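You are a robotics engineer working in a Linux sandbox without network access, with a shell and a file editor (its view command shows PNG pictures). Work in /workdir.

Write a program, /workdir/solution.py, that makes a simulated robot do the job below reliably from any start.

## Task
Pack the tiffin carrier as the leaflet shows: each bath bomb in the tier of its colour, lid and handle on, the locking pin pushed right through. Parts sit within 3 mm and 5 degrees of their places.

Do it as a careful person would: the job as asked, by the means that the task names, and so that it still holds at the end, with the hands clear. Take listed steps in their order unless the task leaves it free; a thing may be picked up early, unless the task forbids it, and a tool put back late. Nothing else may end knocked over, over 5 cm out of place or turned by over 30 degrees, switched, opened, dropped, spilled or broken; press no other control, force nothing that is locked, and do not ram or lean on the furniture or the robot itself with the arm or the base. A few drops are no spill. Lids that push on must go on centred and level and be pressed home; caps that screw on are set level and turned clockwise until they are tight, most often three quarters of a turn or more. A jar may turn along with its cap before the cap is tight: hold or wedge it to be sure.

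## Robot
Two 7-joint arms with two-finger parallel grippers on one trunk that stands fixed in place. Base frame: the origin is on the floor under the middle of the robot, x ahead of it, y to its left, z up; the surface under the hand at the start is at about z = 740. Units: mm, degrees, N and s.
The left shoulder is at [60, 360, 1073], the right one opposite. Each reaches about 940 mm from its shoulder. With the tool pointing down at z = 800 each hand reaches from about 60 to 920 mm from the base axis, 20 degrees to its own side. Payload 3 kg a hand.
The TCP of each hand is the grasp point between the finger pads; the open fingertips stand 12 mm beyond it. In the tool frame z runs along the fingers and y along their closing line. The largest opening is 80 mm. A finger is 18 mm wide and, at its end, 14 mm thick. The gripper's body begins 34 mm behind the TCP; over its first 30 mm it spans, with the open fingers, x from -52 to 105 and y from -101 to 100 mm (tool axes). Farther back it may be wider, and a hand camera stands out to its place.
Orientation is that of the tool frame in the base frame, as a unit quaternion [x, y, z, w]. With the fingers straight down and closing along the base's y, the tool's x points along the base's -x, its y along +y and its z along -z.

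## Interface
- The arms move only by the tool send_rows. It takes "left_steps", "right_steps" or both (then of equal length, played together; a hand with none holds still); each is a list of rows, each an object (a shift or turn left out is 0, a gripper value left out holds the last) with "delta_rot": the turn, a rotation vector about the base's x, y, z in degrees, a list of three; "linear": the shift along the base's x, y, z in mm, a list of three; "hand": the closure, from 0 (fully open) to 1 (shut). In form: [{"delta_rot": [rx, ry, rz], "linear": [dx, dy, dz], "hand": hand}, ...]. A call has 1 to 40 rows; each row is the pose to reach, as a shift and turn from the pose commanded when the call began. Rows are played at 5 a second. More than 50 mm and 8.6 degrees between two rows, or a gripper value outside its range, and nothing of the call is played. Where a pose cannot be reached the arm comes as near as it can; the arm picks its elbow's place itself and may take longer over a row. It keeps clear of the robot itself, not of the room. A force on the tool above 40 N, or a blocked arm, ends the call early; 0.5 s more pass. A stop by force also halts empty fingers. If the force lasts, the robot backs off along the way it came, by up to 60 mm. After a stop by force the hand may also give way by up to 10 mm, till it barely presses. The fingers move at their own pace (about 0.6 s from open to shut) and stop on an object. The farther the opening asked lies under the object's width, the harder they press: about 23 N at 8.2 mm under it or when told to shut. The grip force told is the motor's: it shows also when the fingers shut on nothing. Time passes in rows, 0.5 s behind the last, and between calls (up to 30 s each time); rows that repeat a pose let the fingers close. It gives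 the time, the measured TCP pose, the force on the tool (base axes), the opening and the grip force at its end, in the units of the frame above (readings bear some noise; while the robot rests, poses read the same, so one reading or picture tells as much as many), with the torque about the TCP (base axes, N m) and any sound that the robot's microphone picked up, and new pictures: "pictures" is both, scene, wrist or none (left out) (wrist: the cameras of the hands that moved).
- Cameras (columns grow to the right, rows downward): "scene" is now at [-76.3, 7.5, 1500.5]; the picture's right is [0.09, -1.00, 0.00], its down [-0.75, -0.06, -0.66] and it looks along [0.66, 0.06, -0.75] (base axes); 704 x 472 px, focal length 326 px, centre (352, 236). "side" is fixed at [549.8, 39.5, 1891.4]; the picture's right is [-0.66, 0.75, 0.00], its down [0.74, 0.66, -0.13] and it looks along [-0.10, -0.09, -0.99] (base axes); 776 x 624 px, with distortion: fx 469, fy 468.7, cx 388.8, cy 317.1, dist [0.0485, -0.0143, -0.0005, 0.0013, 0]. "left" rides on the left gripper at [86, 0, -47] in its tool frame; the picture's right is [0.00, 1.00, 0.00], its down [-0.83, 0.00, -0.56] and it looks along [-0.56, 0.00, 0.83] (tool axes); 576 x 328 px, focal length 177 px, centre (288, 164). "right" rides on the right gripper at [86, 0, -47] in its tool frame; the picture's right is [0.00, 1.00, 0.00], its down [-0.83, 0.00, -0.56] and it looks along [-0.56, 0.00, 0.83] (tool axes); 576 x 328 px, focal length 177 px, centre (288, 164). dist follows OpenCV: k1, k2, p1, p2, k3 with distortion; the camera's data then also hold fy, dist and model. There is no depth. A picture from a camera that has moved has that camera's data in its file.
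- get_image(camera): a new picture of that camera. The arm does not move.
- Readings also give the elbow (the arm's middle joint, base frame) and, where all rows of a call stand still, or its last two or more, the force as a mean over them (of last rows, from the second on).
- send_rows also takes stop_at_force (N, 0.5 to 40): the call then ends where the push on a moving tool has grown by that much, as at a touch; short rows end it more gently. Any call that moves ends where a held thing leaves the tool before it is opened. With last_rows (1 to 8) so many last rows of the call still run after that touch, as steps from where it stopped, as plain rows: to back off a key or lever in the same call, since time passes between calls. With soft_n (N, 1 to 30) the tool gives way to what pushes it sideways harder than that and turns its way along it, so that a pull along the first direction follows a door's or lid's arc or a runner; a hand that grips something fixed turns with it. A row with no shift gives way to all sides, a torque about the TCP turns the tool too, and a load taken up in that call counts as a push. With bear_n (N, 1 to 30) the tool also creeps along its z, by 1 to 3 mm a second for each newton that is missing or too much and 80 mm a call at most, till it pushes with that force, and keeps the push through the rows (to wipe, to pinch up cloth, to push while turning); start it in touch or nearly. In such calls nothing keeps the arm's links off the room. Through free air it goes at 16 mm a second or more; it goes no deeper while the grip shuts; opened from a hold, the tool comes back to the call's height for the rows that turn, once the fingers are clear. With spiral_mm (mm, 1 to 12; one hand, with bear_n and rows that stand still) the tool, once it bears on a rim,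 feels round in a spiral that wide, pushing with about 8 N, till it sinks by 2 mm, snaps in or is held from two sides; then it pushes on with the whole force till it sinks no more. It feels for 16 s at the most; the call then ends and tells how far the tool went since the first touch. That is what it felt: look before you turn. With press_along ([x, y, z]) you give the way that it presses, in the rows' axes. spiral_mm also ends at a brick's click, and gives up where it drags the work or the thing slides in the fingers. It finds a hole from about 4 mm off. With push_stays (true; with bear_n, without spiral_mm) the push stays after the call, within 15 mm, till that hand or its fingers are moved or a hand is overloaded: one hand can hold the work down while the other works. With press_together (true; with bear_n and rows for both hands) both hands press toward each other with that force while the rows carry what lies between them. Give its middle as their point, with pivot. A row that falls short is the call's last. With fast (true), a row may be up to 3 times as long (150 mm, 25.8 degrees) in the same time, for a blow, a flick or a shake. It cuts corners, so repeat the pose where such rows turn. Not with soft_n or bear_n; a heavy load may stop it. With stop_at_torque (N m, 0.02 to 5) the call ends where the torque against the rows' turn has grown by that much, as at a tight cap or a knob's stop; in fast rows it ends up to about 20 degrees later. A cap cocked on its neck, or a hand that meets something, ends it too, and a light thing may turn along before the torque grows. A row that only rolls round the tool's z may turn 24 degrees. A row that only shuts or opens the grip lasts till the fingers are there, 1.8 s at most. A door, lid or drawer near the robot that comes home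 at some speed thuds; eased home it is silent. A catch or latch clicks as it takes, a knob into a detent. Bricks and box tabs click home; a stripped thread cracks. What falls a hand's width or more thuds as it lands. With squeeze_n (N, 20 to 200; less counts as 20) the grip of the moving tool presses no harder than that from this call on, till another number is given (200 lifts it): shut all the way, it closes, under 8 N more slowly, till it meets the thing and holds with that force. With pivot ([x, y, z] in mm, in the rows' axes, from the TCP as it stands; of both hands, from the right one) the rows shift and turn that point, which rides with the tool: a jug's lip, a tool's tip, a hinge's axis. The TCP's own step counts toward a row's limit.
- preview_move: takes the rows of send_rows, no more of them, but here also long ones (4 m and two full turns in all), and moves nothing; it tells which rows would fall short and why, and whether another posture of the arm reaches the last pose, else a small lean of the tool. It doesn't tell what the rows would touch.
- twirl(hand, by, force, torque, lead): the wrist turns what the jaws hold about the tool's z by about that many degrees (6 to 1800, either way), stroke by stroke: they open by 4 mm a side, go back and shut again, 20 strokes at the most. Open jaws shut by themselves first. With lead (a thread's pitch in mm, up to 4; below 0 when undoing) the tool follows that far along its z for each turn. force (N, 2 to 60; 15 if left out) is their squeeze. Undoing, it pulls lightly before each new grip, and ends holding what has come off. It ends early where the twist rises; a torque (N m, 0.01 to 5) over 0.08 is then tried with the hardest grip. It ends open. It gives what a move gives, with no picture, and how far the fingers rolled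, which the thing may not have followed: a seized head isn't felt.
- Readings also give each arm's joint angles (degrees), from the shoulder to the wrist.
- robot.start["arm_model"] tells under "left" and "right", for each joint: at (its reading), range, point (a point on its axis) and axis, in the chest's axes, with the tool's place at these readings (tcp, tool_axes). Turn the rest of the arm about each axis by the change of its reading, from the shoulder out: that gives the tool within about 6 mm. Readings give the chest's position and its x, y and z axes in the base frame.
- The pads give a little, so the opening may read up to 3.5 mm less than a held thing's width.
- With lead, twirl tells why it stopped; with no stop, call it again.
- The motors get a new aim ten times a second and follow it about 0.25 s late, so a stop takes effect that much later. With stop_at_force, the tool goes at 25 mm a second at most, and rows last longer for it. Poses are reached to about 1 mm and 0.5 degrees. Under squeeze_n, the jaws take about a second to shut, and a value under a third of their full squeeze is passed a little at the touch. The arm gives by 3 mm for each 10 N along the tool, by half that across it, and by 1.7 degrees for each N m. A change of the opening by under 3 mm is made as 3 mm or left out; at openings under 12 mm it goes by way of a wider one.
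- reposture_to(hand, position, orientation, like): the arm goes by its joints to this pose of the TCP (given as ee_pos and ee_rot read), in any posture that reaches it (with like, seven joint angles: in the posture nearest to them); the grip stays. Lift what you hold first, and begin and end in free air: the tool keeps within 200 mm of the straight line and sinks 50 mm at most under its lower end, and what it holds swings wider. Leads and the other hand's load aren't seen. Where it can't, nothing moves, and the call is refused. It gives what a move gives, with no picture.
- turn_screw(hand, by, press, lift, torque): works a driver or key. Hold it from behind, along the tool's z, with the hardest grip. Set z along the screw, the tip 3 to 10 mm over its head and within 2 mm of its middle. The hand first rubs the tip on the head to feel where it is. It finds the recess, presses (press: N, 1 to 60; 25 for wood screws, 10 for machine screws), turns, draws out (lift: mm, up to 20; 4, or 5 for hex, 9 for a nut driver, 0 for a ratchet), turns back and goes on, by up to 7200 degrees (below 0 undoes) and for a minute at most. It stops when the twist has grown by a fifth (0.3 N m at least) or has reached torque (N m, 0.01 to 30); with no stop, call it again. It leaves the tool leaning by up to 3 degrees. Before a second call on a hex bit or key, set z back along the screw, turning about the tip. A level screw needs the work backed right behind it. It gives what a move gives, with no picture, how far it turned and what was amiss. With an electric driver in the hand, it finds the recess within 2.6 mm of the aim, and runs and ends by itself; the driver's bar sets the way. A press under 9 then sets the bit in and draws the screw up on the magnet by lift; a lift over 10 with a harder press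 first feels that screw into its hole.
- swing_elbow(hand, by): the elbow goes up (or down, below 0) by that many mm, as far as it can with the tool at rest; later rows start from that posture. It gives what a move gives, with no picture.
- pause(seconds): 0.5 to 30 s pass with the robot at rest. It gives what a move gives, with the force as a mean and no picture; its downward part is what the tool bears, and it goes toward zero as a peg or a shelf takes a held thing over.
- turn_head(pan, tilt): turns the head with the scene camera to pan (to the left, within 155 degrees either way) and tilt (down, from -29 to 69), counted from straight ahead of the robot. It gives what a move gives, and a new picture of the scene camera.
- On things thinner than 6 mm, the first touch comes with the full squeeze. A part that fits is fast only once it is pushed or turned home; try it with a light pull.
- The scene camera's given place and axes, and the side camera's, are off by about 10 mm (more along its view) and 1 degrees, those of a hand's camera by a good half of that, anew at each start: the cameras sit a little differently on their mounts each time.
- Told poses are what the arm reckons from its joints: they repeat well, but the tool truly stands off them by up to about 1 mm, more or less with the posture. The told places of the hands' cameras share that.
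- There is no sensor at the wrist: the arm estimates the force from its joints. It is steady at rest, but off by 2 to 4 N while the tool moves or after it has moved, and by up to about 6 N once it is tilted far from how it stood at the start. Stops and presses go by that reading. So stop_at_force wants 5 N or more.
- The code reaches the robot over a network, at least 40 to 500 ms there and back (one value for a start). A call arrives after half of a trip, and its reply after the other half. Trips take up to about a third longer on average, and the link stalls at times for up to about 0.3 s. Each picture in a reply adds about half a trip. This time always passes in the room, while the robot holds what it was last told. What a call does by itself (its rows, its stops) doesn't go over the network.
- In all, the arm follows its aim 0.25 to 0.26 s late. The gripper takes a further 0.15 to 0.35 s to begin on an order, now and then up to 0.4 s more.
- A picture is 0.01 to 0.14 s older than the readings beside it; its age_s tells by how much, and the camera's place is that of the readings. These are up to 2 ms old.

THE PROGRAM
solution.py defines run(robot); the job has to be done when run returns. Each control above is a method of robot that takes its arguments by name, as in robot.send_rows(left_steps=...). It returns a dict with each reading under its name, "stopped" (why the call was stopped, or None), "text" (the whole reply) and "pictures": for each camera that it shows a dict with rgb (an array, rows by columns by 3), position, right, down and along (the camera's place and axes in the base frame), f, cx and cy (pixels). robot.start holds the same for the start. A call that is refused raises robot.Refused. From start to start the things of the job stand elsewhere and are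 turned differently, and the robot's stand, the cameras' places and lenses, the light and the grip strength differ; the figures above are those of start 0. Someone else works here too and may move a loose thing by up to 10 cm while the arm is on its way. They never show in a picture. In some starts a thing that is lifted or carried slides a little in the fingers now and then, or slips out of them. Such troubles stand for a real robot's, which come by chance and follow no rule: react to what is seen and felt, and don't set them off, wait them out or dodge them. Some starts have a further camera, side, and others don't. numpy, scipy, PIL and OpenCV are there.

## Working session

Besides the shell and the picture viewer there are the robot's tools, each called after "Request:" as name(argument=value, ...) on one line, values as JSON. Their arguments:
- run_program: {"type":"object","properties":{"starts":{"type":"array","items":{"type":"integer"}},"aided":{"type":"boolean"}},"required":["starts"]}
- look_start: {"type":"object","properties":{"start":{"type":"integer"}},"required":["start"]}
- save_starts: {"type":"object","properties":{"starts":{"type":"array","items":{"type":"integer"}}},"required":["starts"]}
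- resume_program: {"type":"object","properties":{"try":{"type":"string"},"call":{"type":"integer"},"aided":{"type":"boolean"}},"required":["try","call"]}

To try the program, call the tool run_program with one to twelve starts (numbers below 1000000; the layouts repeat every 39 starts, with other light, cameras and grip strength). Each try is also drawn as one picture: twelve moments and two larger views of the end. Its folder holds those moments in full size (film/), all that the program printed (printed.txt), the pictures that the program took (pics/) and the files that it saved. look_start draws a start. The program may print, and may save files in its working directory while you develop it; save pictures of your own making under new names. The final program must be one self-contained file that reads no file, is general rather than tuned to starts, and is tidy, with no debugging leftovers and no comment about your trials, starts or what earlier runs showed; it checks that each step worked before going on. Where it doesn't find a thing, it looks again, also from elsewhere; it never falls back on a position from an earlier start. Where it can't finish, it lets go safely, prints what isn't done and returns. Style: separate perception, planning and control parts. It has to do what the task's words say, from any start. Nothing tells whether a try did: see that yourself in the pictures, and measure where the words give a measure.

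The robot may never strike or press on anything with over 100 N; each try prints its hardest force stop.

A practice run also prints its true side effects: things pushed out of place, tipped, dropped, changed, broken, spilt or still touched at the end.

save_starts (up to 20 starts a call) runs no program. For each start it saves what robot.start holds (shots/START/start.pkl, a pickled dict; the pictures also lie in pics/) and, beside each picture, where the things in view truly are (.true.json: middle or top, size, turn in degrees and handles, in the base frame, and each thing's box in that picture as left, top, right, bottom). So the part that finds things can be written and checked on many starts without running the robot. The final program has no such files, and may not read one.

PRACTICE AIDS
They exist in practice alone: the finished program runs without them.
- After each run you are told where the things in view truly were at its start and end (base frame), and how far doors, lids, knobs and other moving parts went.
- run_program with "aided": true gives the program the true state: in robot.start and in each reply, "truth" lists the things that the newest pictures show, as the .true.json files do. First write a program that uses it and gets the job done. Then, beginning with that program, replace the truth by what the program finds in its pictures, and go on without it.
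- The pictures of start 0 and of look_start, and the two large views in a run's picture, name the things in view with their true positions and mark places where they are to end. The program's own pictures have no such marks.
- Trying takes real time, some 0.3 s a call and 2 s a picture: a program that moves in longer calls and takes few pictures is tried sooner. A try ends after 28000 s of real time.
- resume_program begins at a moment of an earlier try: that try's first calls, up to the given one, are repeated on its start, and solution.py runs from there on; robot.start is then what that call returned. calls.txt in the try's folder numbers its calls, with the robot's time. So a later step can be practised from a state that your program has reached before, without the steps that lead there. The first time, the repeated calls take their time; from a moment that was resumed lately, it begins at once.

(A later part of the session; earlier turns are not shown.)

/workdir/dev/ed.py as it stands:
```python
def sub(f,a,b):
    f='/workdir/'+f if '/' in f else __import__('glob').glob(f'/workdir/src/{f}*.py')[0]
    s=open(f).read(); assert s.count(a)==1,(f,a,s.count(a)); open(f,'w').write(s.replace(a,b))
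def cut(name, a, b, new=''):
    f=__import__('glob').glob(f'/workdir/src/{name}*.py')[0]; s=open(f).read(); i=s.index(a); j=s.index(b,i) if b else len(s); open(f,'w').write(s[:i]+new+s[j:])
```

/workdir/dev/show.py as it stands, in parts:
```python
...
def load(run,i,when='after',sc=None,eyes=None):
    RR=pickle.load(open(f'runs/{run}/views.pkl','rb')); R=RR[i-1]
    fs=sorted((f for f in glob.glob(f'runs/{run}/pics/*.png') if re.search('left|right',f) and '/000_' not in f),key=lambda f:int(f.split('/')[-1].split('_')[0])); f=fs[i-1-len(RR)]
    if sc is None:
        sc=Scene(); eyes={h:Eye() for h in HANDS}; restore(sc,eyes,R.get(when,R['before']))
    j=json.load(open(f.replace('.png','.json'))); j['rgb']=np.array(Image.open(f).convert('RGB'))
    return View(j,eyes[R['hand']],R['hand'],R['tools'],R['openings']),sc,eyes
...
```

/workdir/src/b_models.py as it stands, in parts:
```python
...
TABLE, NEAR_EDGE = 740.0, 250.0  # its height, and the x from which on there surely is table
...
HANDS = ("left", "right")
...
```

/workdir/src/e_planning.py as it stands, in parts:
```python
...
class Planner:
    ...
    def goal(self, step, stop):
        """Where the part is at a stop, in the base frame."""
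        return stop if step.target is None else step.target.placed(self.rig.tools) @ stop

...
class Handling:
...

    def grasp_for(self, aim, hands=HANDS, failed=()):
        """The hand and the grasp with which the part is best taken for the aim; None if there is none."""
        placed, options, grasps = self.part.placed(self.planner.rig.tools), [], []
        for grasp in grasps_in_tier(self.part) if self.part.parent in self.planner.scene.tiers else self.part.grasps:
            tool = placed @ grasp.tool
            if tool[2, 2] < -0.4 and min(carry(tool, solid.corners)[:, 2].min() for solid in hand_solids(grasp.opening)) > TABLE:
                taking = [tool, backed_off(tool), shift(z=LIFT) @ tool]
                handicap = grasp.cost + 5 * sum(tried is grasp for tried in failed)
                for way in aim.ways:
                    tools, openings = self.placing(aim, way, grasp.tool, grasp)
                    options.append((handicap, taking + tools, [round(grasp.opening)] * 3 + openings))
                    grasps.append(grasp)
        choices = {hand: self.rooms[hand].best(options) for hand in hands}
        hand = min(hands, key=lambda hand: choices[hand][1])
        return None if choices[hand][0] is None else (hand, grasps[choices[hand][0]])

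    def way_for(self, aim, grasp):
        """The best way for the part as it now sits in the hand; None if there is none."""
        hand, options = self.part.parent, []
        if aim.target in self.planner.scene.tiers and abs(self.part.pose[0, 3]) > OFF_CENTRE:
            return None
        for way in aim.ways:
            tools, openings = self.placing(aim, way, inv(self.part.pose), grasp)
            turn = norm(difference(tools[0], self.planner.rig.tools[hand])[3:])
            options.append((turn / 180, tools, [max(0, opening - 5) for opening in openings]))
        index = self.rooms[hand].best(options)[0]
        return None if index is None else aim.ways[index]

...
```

```bash
cd /workdir && sed -n 1,104p src/a_geometry.py; cat src/c_perception.py src/d_kinematics.py; cat dev/build.py
```

```text
"""Packs a tiffin carrier with two arms and their hand cameras.

Sections: geometry, models of the parts, perception, planning, control, and the job itself.
Units are mm, degrees and N. A pose is a 4 x 4 matrix.
"""
import itertools
from collections import Counter, namedtuple
from contextlib import suppress
from functools import cached_property, lru_cache, partial

import cv2
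import numpy as np
from numpy.linalg import inv, norm
from scipy.ndimage import median_filter
from scipy.spatial import ConvexHull, KDTree
from scipy.spatial.transform import Rotation

# ======================================================================================
# Geometry
# ======================================================================================

X, Y, Z = np.eye(3)


def unit(v):
    v = np.asarray(v, float)
    return v / np.maximum(norm(v, axis=-1, keepdims=True), 1e-12)


def pose(position=(0, 0, 0), rotation=np.eye(3)):
    result = np.eye(4)
    result[:3, :3], result[:3, 3] = rotation, position
    return result


def shift(x=0.0, y=0.0, z=0.0):
    return pose((x, y, z))


def spin(axis, degrees=1.0):
    return pose(rotation=Rotation.from_rotvec(np.asarray(axis, float) * degrees, degrees=True).as_matrix())


def carry(frame, points):
    return np.asarray(points, float) @ frame[:3, :3].T + frame[:3, 3]


def difference(target, source):
    """The shift and the rotation vector that lead from one pose to another, as six numbers."""
    turn = Rotation.from_matrix(target[:3, :3] @ source[:3, :3].T).as_rotvec(degrees=True)
    return np.r_[target[:3, 3] - source[:3, 3], turn]


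def moved(source, step):
    return pose(source[:3, 3] + step[:3], spin(step[3:])[:3, :3] @ source[:3, :3])


def bearing(direction):
    return np.degrees(np.arctan2(direction[1], direction[0]))


def angle_between(a, b):
    return np.degrees(np.arccos(np.clip(unit(a) @ unit(b), -1, 1)))


def wrap(degrees, period=360.0):
    return (degrees + period / 2) % period - period / 2


def leg(start, end, step=35.0, winding=0, via=()):
    """Poses along the straight way, or by way of some points. With winding it turns the long way round the vertical."""
    *_, z, w = Rotation.from_matrix(end[:3, :3] @ start[:3, :3].T).as_quat()
    yaw = wrap(np.degrees(2 * np.arctan2(z, w)))
    yaw -= 360 * winding * np.sign(yaw)
    lean, corners = difference(spin(Z, -yaw) @ end, start)[3:], np.array([start[:3, 3], *via, end[:3, 3]])
    marks = np.cumsum(np.r_[0, norm(np.diff(corners, axis=0), axis=1)])
    count = int(max(marks[-1] / step, (abs(yaw) + norm(lean)) / 8)) + 1
    t = np.arange(1, count + 1) / count
    turns = Rotation.from_rotvec(np.outer(t, Z * yaw), degrees=True) * Rotation.from_rotvec(np.outer(t, lean), degrees=True)
    positions = np.column_stack([np.interp(t * marks[-1], marks, axis) for axis in corners.T])
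    return [pose(position, turn @ start[:3, :3]) for position, turn in zip(positions, turns.as_matrix())]


def within(points, corners, margin):
    """Those of the points, given as three rows, that lie within the margin of the box around the corners."""
    inside = (points > corners.min(0)[:, None] - margin) & (points < corners.max(0)[:, None] + margin)
    return points.compress(inside[0] & inside[1] & inside[2], axis=1)


def box(xs, ys, zs):
    return np.array(list(itertools.product(xs, ys, zs)), float)


def rod(start, end, radius, end_radius=None):
    """The corners of a cylinder or a cone's frustum."""
    start, end = np.array(start, float), np.array(end, float)
    along = unit(end - start)
    across = unit(np.cross(along, Y if abs(along[1]) < 0.9 else X))
    sides = 48 if radius > 15 else 20
    angles = np.arange(sides)[:, None] * 2 * np.pi / sides
    ring = (np.cos(angles) * across + np.sin(angles) * np.cross(along, across)) * (1 + 3.3 / sides ** 2)
    return np.vstack([start + ring * radius, end + ring * (radius if end_radius is None else end_radius)])


# ======================================================================================
# Perception
# ======================================================================================

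# Each material's hues, as (log red/green, log green/blue) less the table's own.
PALETTE = {
    "table": [(0.0, 0.0)],
    "green": [(-0.91, 0.13), (-0.68, 0.0)],
    "blue": [(-0.72, -0.66), (-0.55, -0.53)],
    "pink": [(0.5, -0.55), (0.25, -0.46)],
    "brass": [(-0.1, 0.46), (0.15, 0.5), (-0.05, 0.8)],
    "red": [(0.75, -0.45), (1.0, -0.4)],
    "grip": [(0.2, -0.12), (0.35, -0.1)],
    "white": [(-0.26, -0.23)],
    "wood": [(-0.03, 0.17)],
}
GLOSS = PALETTE["brass"] + [(-0.15, 0.16)]  # yellow with the sheen of a rim; it serves only to follow an outline
LOOKS_LIKE = {"yellow": "brass", "steel": "white", "paper": "white"}
CONFUSED_WITH = {"pink": ("red",), "brass": ("wood",), "gloss": ("brass", "wood")}


def sample(image, pixels, border=0.0):
    """The image's values at pixel positions of any shape, interpolated."""
    flat = pixels.reshape(-1, 2).astype(np.float32)
    width = 1024
    grid = np.zeros(((len(flat) // width + 1) * width, 2), np.float32)
    grid[:len(flat)] = flat
    values = cv2.remap(image, grid.reshape(-1, width, 2), None, cv2.INTER_LINEAR, borderValue=(border,) * 3)
    return values.reshape((-1,) + image.shape[2:])[:len(flat)].reshape(pixels.shape[:-1] + image.shape[2:])


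class Eye:
    """What is known of one hand's camera: how it really sits on its mount, and how it shows the table's colour."""

    def __init__(self):
        self.correction = np.eye(4)
        self.table_hues = []


class View:
    """One picture of a hand's camera, with the state of both hands at that moment."""

    def __init__(self, picture, eye, hand, tools, openings):
        axes = np.column_stack([picture["right"], picture["down"], picture["along"]])
        self.told = pose(picture["position"], Rotation.from_matrix(axes).as_matrix())
        self.focal, self.middle = picture["f"], np.array([picture["cx"], picture["cy"]]) - 0.5
        self.rgb = np.asarray(picture["rgb"], np.float32)
        self.eye, self.hand, self.tools, self.openings = eye, hand, tools, openings
        self.arm_error = np.zeros(6)
        if len(eye.table_hues) < 6:
            hue = self.hue()
            brown = hue[(np.abs(hue - (0.36, 0.32)) < 0.22).all(-1)]
            if len(brown) > 0.15 * hue[..., 0].size:
                eye.table_hues.append(np.median(brown, 0))

    @property
    def camera(self):
        return self.told @ self.eye.correction

    def nudge(self, step):
        """Corrects the told pose of the hand that took the picture."""
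        motion = moved(self.told, step) @ inv(self.told)
        self.told, self.tools[self.hand] = motion @ self.told, motion @ self.tools[self.hand]
        self.arm_error = self.arm_error + step

    def place(self, thing):
        return thing.placed(self.tools)

    def project(self, points):
        return self.pixels(carry(inv(self.camera), points))

    def pixels(self, local):
        pixels = local[..., :2] / np.maximum(local[..., 2:], 1.0) * self.focal + self.middle
        return np.where(local[..., 2:] > 10, pixels, -1e3)

    def rays(self, pixels):
        flat = np.column_stack([(pixels - self.middle) / self.focal, np.ones(len(pixels))])
        return unit(flat @ self.camera[:3, :3].T)

    @cached_property
    def open_sight(self):
        """1 where the picture isn't covered by the camera's own hand."""
        mask = np.ones(self.rgb.shape[:2], np.float32)
        for solid in fingers(round(self.openings[self.hand])):
            outline = cv2.convexHull(self.project(carry(self.tools[self.hand], solid.corners)).astype(np.int32))
            cv2.fillConvexPoly(mask, outline, 0.0)
        mask[-16:] = 0
        return cv2.erode(mask, np.ones((5, 5)), borderValue=0)

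    def hue(self):
        logs = np.log(cv2.GaussianBlur(self.rgb, (0, 0), 0.7) + 4)
        return logs[..., :2] - logs[..., 1:]

    @cached_property
    def maps(self):
        """For each material, how much each pixel looks like it, from 0 to 255."""
        red, blue = cv2.split(self.hue() - np.median(self.eye.table_hues or [(0.3, 0.32)], 0).astype(np.float32))
        gaps, maps = {name: np.minimum.reduce([cv2.magnitude(red - a, blue - b) for a, b in hues])
                      for name, hues in dict(PALETTE, gloss=GLOSS).items()}, {}
        for name, gap in gaps.items():
            rival = np.minimum.reduce([gaps[other] for other in set(PALETTE) - {name, *CONFUSED_WITH.get(name, ())}])
            maps[name] = np.clip(0.5 + (rival - gap) / 0.2, 0, 1) * self.open_sight
        maps["white"] *= np.clip((self.rgb.mean(-1) - 25) / 85, 0, 1)  # black has the same hue
        return {name: (255 * values).astype(np.uint8) for name, values in maps.items()}

    def shows(self, material, pixels):
        """How much the picture looks like the material at these positions, from 0 to 1."""
        return sample(self.maps[LOOKS_LIKE.get(material, material)], pixels) / np.float32(255)

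    def trace(self, pixels, things):
        """The range and the material of what the models put at each pixel."""
        rays, eye = self.rays(pixels), self.camera[:3, 3]
        ranges, materials = np.full(len(rays), np.inf), np.full(len(rays), "", "U8")
        bodies = [(thing.solids, self.place(thing)) for thing in things]
        bodies += [(hand_solids(self.openings[hand]), tool) for hand, tool in self.tools.items() if hand != self.hand]
        for solids, frame in bodies:
            local_eye, local_rays = carry(inv(frame), eye), rays @ frame[:3, :3]
            for solid in solids:
                hits = solid.first_hit(local_eye, local_rays)
                materials[hits < ranges] = LOOKS_LIKE.get(solid.material, solid.material)
                ranges = np.minimum(ranges, hits)
        return ranges, materials


class Contour:
    """The stretches of a thing's outline that one view should show against some other material."""

    def __init__(self, view, thing, things):
        self.view, self.thing = view, thing
        frame, camera = view.place(thing), view.camera
        pieces = [solid.outline(carry(inv(frame), camera[:3, 3]), view.focal) for solid in thing.solids]
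        local, tangents, outward = (np.vstack(part) for part in zip(*pieces))
        owners = np.repeat(np.arange(len(pieces)), [len(piece[0]) for piece in pieces])
        materials = np.array([LOOKS_LIKE.get(solid.material, solid.material) for solid in thing.solids])[owners]
        points = carry(frame, local)
        pixels = view.project(points)
        along = unit(view.project(carry(frame, local + 0.1 * tangents)) - pixels)
        normals = along[:, ::-1] * (1, -1)
        normals *= np.sign(((view.project(carry(frame, local + 0.1 * outward)) - pixels) * normals).sum(1))[:, None]
        keep = np.flatnonzero(sample(view.open_sight, pixels) > 0.99) if len(pixels) else []
        if len(keep):
            own_range = norm(points[keep] - camera[:3, 3], axis=1)
            probes = np.vstack([pixels[keep] + reach * normals[keep] for reach in (-0.4, 1.0, 2.5)])
            ranges, seen = (v.reshape(3, -1) for v in view.trace(probes, things))
            in_front = ranges < own_range - 4
            visible = (seen[0] == materials[keep]) & ~(in_front[0] & in_front[1])
            keep = keep[visible & (seen[1:] != materials[keep]).all(0) & ~in_front[1:].any(0)]
        self.local, self.normals = local[keep], normals[keep]
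        self.materials = np.array([solid.material.replace("yellow", "gloss") for solid in thing.solids])[owners[keep]]

    def __len__(self):
        return len(self.local)

    def contrast(self, pixels, reach):
        """How much more the inner side of each outline point looks like its material than the outer side."""
        result = np.zeros(pixels.shape[:-1], np.float32)
        for name in np.unique(self.materials):
            mine = self.materials == name
            at, step = pixels[..., mine, :], self.normals[mine] * reach
            result[..., mine] = self.view.shows(name, at - step) - self.view.shows(name, at + step)
        return result

    def measure(self, reach):
        """Looks across the outline for the picture's edge. Gives its offset in pixels, and a weight."""
        pixels = self.view.project(carry(self.view.place(self.thing), self.local))
        steps = np.arange(-reach - 1.5, reach + 1.6, 0.5)
        line = pixels[:, None] + steps[:, None] * self.normals[:, None]
        sideways = self.normals[:, None, ::-1] * (1, -1)
        colours = sum(sample(self.view.rgb, line + k * sideways) for k in (-1, 0, 1)) / 3
        slopes = (colours[:, 4:] + colours[:, 3:-1] - colours[:, 1:-3] - colours[:, :-4]) / 2
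        slopes /= colours.mean(1, keepdims=True) + 12
        shade = slopes.mean(-1)
        strength = np.sqrt(((slopes - shade[..., None]) ** 2).sum(-1) + (0.5 * shade) ** 2)
        likeness = self.contrast(line[:, 2:-2].transpose(1, 0, 2), 1.5).T
        left, peak, right = strength[:, :-2], strength[:, 1:-1], strength[:, 2:]
        weights = (peak >= left) * (peak > right) * np.clip(peak / 0.08, 0, 1) * np.clip(likeness[:, 1:-1] * 2, 0, 1)
        best = (weights * np.sqrt(peak) / (1 + (steps[3:-3] / reach) ** 2)).argmax(1)
        left, peak, right, weights = (v[np.arange(len(best)), best] for v in (left, peak, right, weights))
        fine = np.clip(0.25 * (right - left) / np.maximum(2 * peak - left - right, 1e-6), -0.25, 0.25)
        return steps[3:-3][best] + fine, weights

    def gradients(self):
        """The outline points in the base frame, and the pixels that each moves outward per mm along the base's axes."""
        camera = self.view.camera
        points = carry(self.view.place(self.thing), self.local)
        local = carry(inv(camera), points)
        depth_part = -(self.normals * local[:, :2]).sum(1) / local[:, 2]
        return points, (np.column_stack([self.normals, depth_part]) * self.view.focal / local[:, 2:]) @ camera[:3, :3].T


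def levers(points, gradients, frame, origin):
    """Pixels per mm and per degree of a motion about the origin, in the axes of the frame."""
    turning = np.radians(np.cross(points - origin, gradients))
    return np.hstack([gradients @ frame[:3, :3], turning @ frame[:3, :3]])


# ======================================================================================
# Planning
# ======================================================================================

class Kinematics:
    """One arm's geometry. Of the postures that reach a pose it takes the one with the least twist in the arm."""

    TWISTS = np.array([0, 0, 2, 0, 1, 0]) * 1e-3
    COLUMN, MOVING, FOREARM, HAND = slice(0, 6), slice(6, None), slice(13, 20), slice(20, None)  # of the spheres

    def __init__(self, model, chest):
        self.readings, self.ranges = np.array(model["at"]), np.array(model["range"])
        self.points, self.axes = carry(chest, model["point"]), unit(model["axis"]) @ chest[:3, :3].T
        self.tool = chest @ pose(model["tcp"], Rotation.from_matrix(np.transpose(model["tool_axes"])).as_matrix())
        # Short of the stops, of a stretched elbow and of a flipped wrist. Close to its shoulder the arm gains
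        # a little beyond the elbow's stop by twisting the forearm, as far as that isn't twisted already.
        self.usable = np.clip(self.ranges + ((0, 0), (0, 0), (0, 0), (0, 5), (0, 0), (10, 0), (10, -10)),
                              np.array([-130, -80, -70, 38, -100, -90, -360])[:, None],
                              np.array([130, 85, 70, 180, 100, 150, 360])[:, None])
        self.doubtful = []  # poses of which the real arm fell short

    def forward(self, joints):
        """For each row of joint angles: the tool's pose, and each joint's place and axis."""
        turn, offset = np.tile(np.eye(3), (len(joints), 1, 1)), np.zeros((len(joints), 3))
        points, axes = [], []
        for point, axis, change in zip(self.points, self.axes, (joints - self.readings).T):
            points.append(turn @ point + offset)
            axes.append(turn @ axis)
            turn = turn @ Rotation.from_rotvec(np.outer(change, axis), degrees=True).as_matrix()
            offset = points[-1] - turn @ point
        frames = np.tile(np.eye(4), (len(joints), 1, 1))
        frames[:, :3, :3], frames[:, :3, 3] = turn, offset
        return frames @ self.tool, np.stack(points, 1), np.stack(axes, 1)

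    def solve(self, targets):
        """The joint angles for each tool pose, and the strain: 0 at ease, rising near a limit, infinite beyond."""
        targets = np.array(targets)
        joints = np.tile([0.0, 15, 0, 105, 0, 60, 0], (len(targets), 1))
        joints[:, 0] = bearing((targets[:, :3, 3] - self.points[0]).T) * self.axes[0, 2]
        for _ in range(20):
            tools, points, axes = self.forward(joints)
            error = np.hstack([targets[:, :3, 3] - tools[:, :3, 3], 200 * (targets[:, :3, 2] - tools[:, :3, 2])])
            slopes = np.radians(np.dstack([np.cross(axes, tools[:, None, :3, 3] - points),
                                           200 * np.cross(axes, tools[:, None, :3, 2])]))[:, :6]
            stiffness = slopes @ slopes.transpose(0, 2, 1) + np.diag(self.TWISTS + 1e-3)
            step = np.linalg.solve(stiffness, slopes @ error[..., None] - (self.TWISTS * joints[:, :6])[..., None])[..., 0]
            joints[:, :6] += step / np.maximum(1, np.abs(step).max(1, keepdims=True) / 20)
        have, want = tools[:, :3, 0], targets[:, :3, 0]
        roll = np.degrees(np.arctan2((np.cross(have, want) * axes[:, 6]).sum(1), (have * want).sum(1)))
        joints[:, 6] = wrap(roll - self.ranges[6].mean()) + self.ranges[6].mean()
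        margins = np.minimum(joints - self.usable[:, 0], self.usable[:, 1] - joints)
        margins[:, 3] = np.minimum(margins[:, 3], self.usable[3, 1] - joints[:, 3] - np.abs(joints[:, 4]) / 12)
        strain = np.clip(1 - margins / (30, 25, 40, 22, 50, 20, 35), 0, 1) ** 2 @ (4, 4, 4, 12, 4, 4, 4)
        return joints, np.where((norm(error, axis=1) < 1) & (margins > 0).all(1), strain, np.inf)

    def doubts(self, targets):
        """For each tool pose, a cost if the real arm has fallen short of it; infinite if it has done so twice."""
        misses = sum(norm((targets - doubt)[:, :3] * (100, 100, 100, 1), axis=(1, 2)) < 25 for doubt in self.doubtful)
        return np.where(misses > 1, np.inf, 20 * misses)

    def elbow_height(self, joints):
        return self.forward(joints[None])[1][0, 3, 2]

    def spheres(self, joints):
        """Balls around the column, the upper arm, the forearm, the wrist and the hand, as centres and radii."""
        tools, points, axes = self.forward(np.atleast_2d(joints))
        shoulder, elbow, wrist = points[:, 0], points[:, 3], points[:, 4]
        centres = [shoulder - Z * drop for drop in (280, 190, 100)]
        centres += [shoulder + axes[:, 1] * side for side in (-60, 0, 60)]
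        centres += [shoulder + (elbow - shoulder) * t for t in (0.33, 0.66)]
        centres += [elbow + axes[:, 3] * side for side in (-30, 0, 30)]
        # Toward the wrist the forearm swings out to the robot's middle.
        forearm = [(0.2, 0, 72), (0.4, 25, 68), (0.6, 70, 50), (0.8, 82, 48), (1, 80, 54), (1, 25, 58), (1, -25, 56)]
        inward = axes[:, 5] * -np.sign(self.points[0, 1])
        centres += [elbow + (wrist - elbow) * t + inward * side for t, side, _ in forearm]
        centres += [(wrist + tools[:, :3] @ (0, 0, -220, 1)) / 2 + inward * side for side in (20, -20)]
        hand = [(0, 0, -255, 55), (0, 0, -195, 55), (0, 0, -130, 55), (0, -65, -130, 42), (0, 0, -65, 55),
                (0, 72, -65, 46), (0, -72, -65, 46), (88, 0, -66, 30), (0, 28, -10, 34), (0, -28, -10, 34)]
        centres += [tools[:, :3] @ (*ball[:3], 1) for ball in hand]
        return np.stack(centres, 1), np.array([85] * 11 + [ball[2] for ball in forearm] + [58] * 2 + [ball[3] for ball in hand])

import sys,glob,base64,pickle
# build.py final | dev [state.pkl] [experiment.py]
s="\n\n\n".join(open(f).read().strip("\n") for f in sorted(glob.glob('/workdir/src/[a-z]_*.py')))+"\n"
if sys.argv[1]=='dev':
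    r=''
    for a in sys.argv[2:]:
        if a.endswith('.pkl'): r=base64.b64encode(open(a,'rb').read()).decode()
    s+=f"\nRESUME={r!r}\n"+open('/workdir/dev/tail.py').read()
    for a in sys.argv[2:]:
        if a.endswith('.py'): s+=open(a).read()
compile(s,'solution.py','exec'); open('/workdir/solution.py','w').write(s); print(len(s.splitlines()),'lines')
```

```bash
cd /workdir && cat > /tmp/e.py <<'E'
exec(open('dev/ed.py').read())
sub('e_planning', '''    def grasp_for(self, aim, hands=HANDS, failed=()):''', '''    def overhang(self, aim, way):
        """A handicap for a way on which a part that slips would miss the table."""
        return 4 * (self.planner.goal(aim, way[0])[0, 3] < NEAR_EDGE)

    def grasp_for(self, aim, hands=HANDS, failed=()):''')
sub('e_planning', "options.append((handicap, taking + tools,", "options.append((handicap + self.overhang(aim, way), taking + tools,")
sub('e_planning', "options.append((turn / 180, tools,", "options.append((turn / 180 + self.overhang(aim, way), tools,")
E
python /tmp/e.py && grep -n "ADVANCE locking pin None" runs/064_start188/log.txt | head -1 && python dev/build.py dev runs/064_start188/state$(grep -m1 "ADVANCE locking pin None" runs/064_start188/log.txt | sed -E 's/^\[([0-9]+)\].*/\1/').pkl
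```

```text
449:[386] ADVANCE locking pin None []
2136 lines
```

Request:
resume_program(try="064_start188", call=386, aided=true)

```text
start 188: the program ran to its end; ended at 848 s after 59 calls; force stops 0; side effects: none; picture: runs/065_start188/film.png
truly, at the start (base frame, mm): tiffin frame middle [311.0, 85.0, 834.0], turned 51.0 degrees; green tier middle [649.0, 393.0, 759.0], turned -104.0 degrees; green bath bomb middle [341.0, -41.0, 751.0], turned -122.0 degrees; yellow tier middle [353.0, 276.0, 759.0], turned -150.0 degrees; yellow bath bomb middle [339.0, -234.0, 751.0], turned -6.0 degrees; pink tier middle [541.0, 154.0, 759.0], turned -43.0 degrees; pink bath bomb middle [444.0, -158.0, 751.0], turned -20.0 degrees; blue tier middle [507.0, 466.0, 759.0], turned -57.0 degrees; blue bath bomb middle [434.0, 4.0, 751.0], turned -24.0 degrees; tiffin lid middle [438.0, -298.0, 755.0], turned -108.0 degrees; tiffin handle middle [585.0, -46.0, 786.0], turned -73.0 degrees; locking pin middle [545.0, -62.0, 763.0], turned -73.0 degrees; leaflet middle [759.0, 39.0, 873.0], turned -96.0 degrees; handle rest middle [566.0, -52.0, 752.0], turned -73.0 degrees
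truly, at the end (base frame, mm): tiffin frame middle [312.0, 83.0, 834.0], turned 52.0 degrees; green tier middle [312.0, 84.0, 765.0], turned -127.0 degrees; green bath bomb middle [311.0, 82.0, 764.0], turned -141.0 degrees; yellow tier middle [312.0, 84.0, 799.0], turned -127.0 degrees; yellow bath bomb middle [313.0, 84.0, 798.0], turned 38.0 degrees; pink tier middle [312.0, 83.0, 833.0], turned -127.0 degrees; pink bath bomb middle [312.0, 84.0, 832.0], turned -130.0 degrees; blue tier middle [312.0, 84.0, 867.0], turned -127.0 degrees; blue bath bomb middle [311.0, 84.0, 866.0], turned -91.0 degrees; tiffin lid middle [312.0, 84.0, 895.0], turned -55.0 degrees; tiffin handle middle [311.0, 83.0, 942.0], turned -127.0 degrees; locking pin middle [313.0, 86.0, 916.0], turned 53.0 degrees
calls 445 pics 25 undone [] troubles [] moves []
```

```bash
cd /workdir && ls shots | wc -l && ls shots/0 shots/0/pics 2>/dev/null | head -20; cat dev/t_leaf2.py | head -30
```

```text
39
shots/0:
pics
start.pkl

shots/0/pics:
000_left.json
000_left.png
000_left.true.json
000_right.json
000_right.png
000_right.true.json
000_scene.json
000_scene.png
000_scene.true.json
000_side.json
000_side.png
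000_side.true.json
import sys; args=sys.argv[1:]; sys.argv=['x']
exec(open('/workdir/dev/show.py').read())
for run in args:
    v,sc,eyes=load(run,20,'before'); RR=pickle.load(open(f'runs/{run}/views.pkl','rb'))
    for e in eyes.values(): e.correction=e.correction@pose((1,-1,1))@spin(X,.2)
    views=[load(run,i,sc=sc,eyes=eyes)[0] for i in range(1,13)]
    t=next(R['truth']['leaflet'] for R in RR if 'leaflet' in R['truth'])
    L=sc.leaflet; L.pose=None; t0=time.time(); sc.find_leaflet(views)
    print(run,((L.pose@[0,78,0,1])[:2]-t['centre'][:2]).round(),round(bearing(L.pose[:,0])-t['yaw']),'%.2f/%d'%sc.support(views,L,2),'%.0fs'%(time.time()-t0))
```

```bash
cd /workdir && cat > dev/t_leaf3.py <<'E'
import json,glob,numpy as np
from PIL import Image,ImageDraw
ims=[]
for n in range(39):
    t=json.load(open(f'shots/{n}/pics/000_scene.true.json'))
    t=t['things'] if isinstance(t,dict) and 'things' in t else t
    L=[x for x in (t.values() if isinstance(t,dict) else t) if isinstance(x,dict) and x.get('name')=='leaflet']
    im=Image.open(f'shots/{n}/pics/000_scene.png').convert('RGB')
    if L:
        b=[v for k,v in L[0].items() if 'box' in k][0]; im=im.crop(b)
    im=im.resize((250,170),Image.LANCZOS); ImageDraw.Draw(im).text((2,2),str(n),fill=(255,0,0)); ims.append(im)
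S=Image.new('RGB',(250*8,170*5))
for i,im in enumerate(ims): S.paste(im,(250*(i%8),170*(i//8)))
S.save('dev/m0.png')
E
python dev/t_leaf3.py
```

```text
(no output)
```

View /workdir/dev/m0.png

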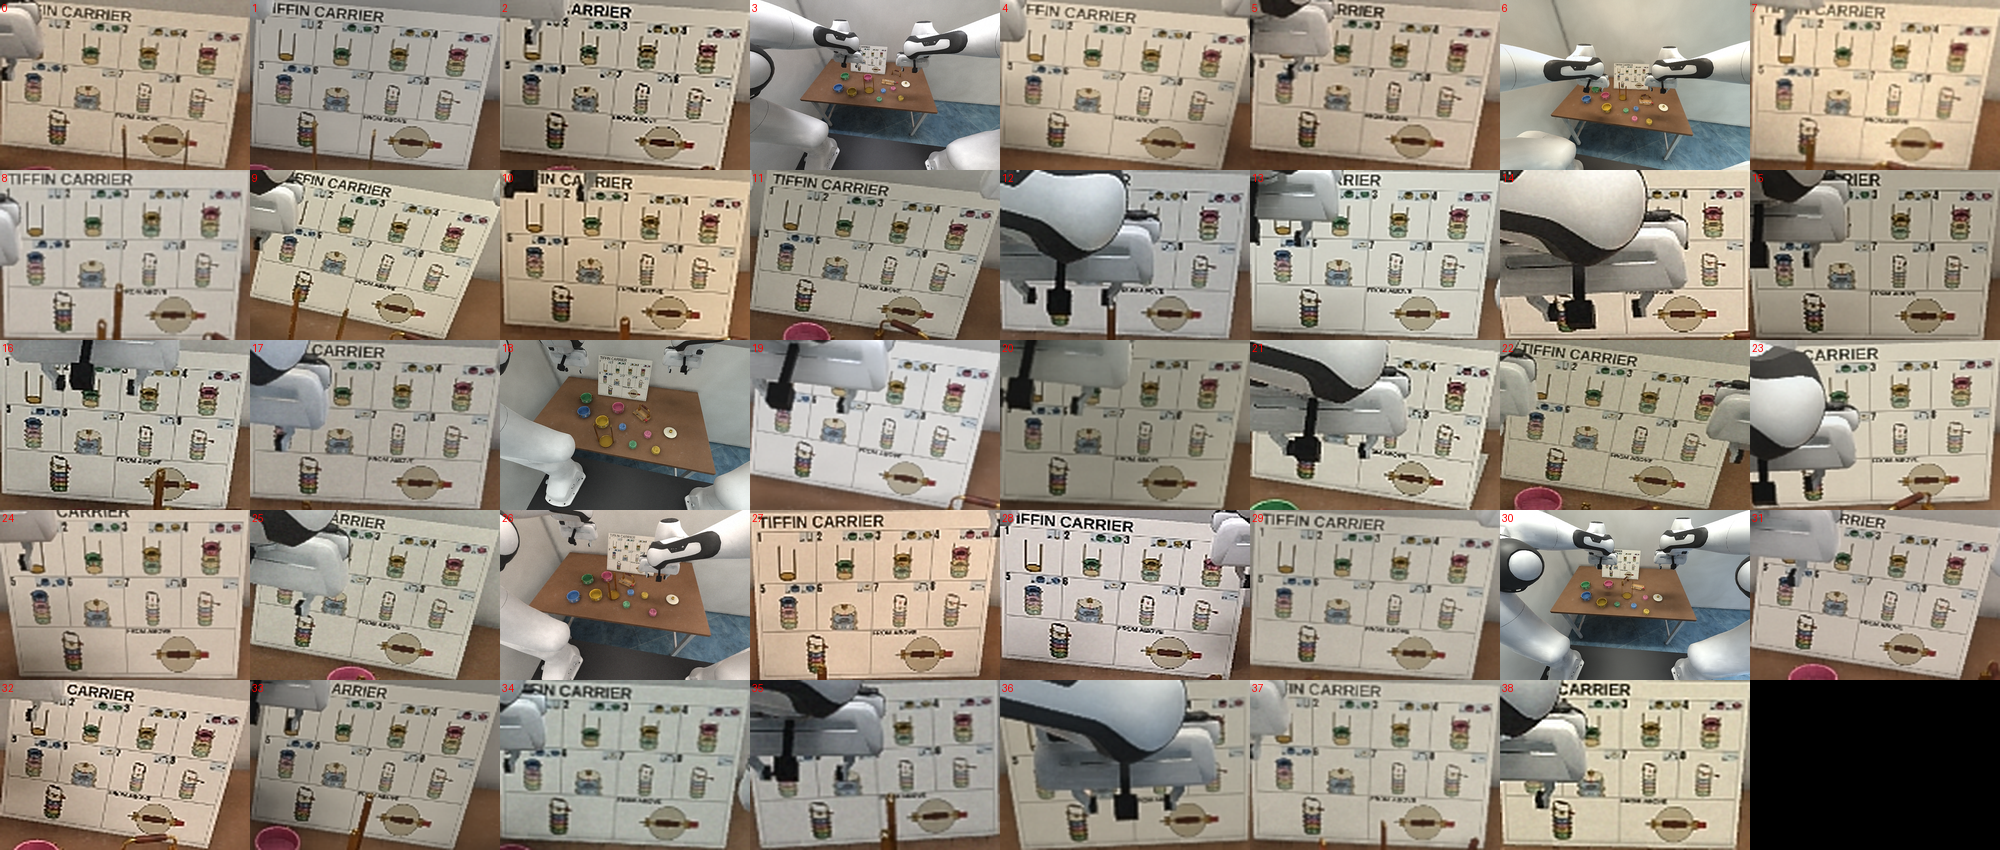

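```bash
cd /workdir && python dev/build.py dev
```

```text
2136 lines
```

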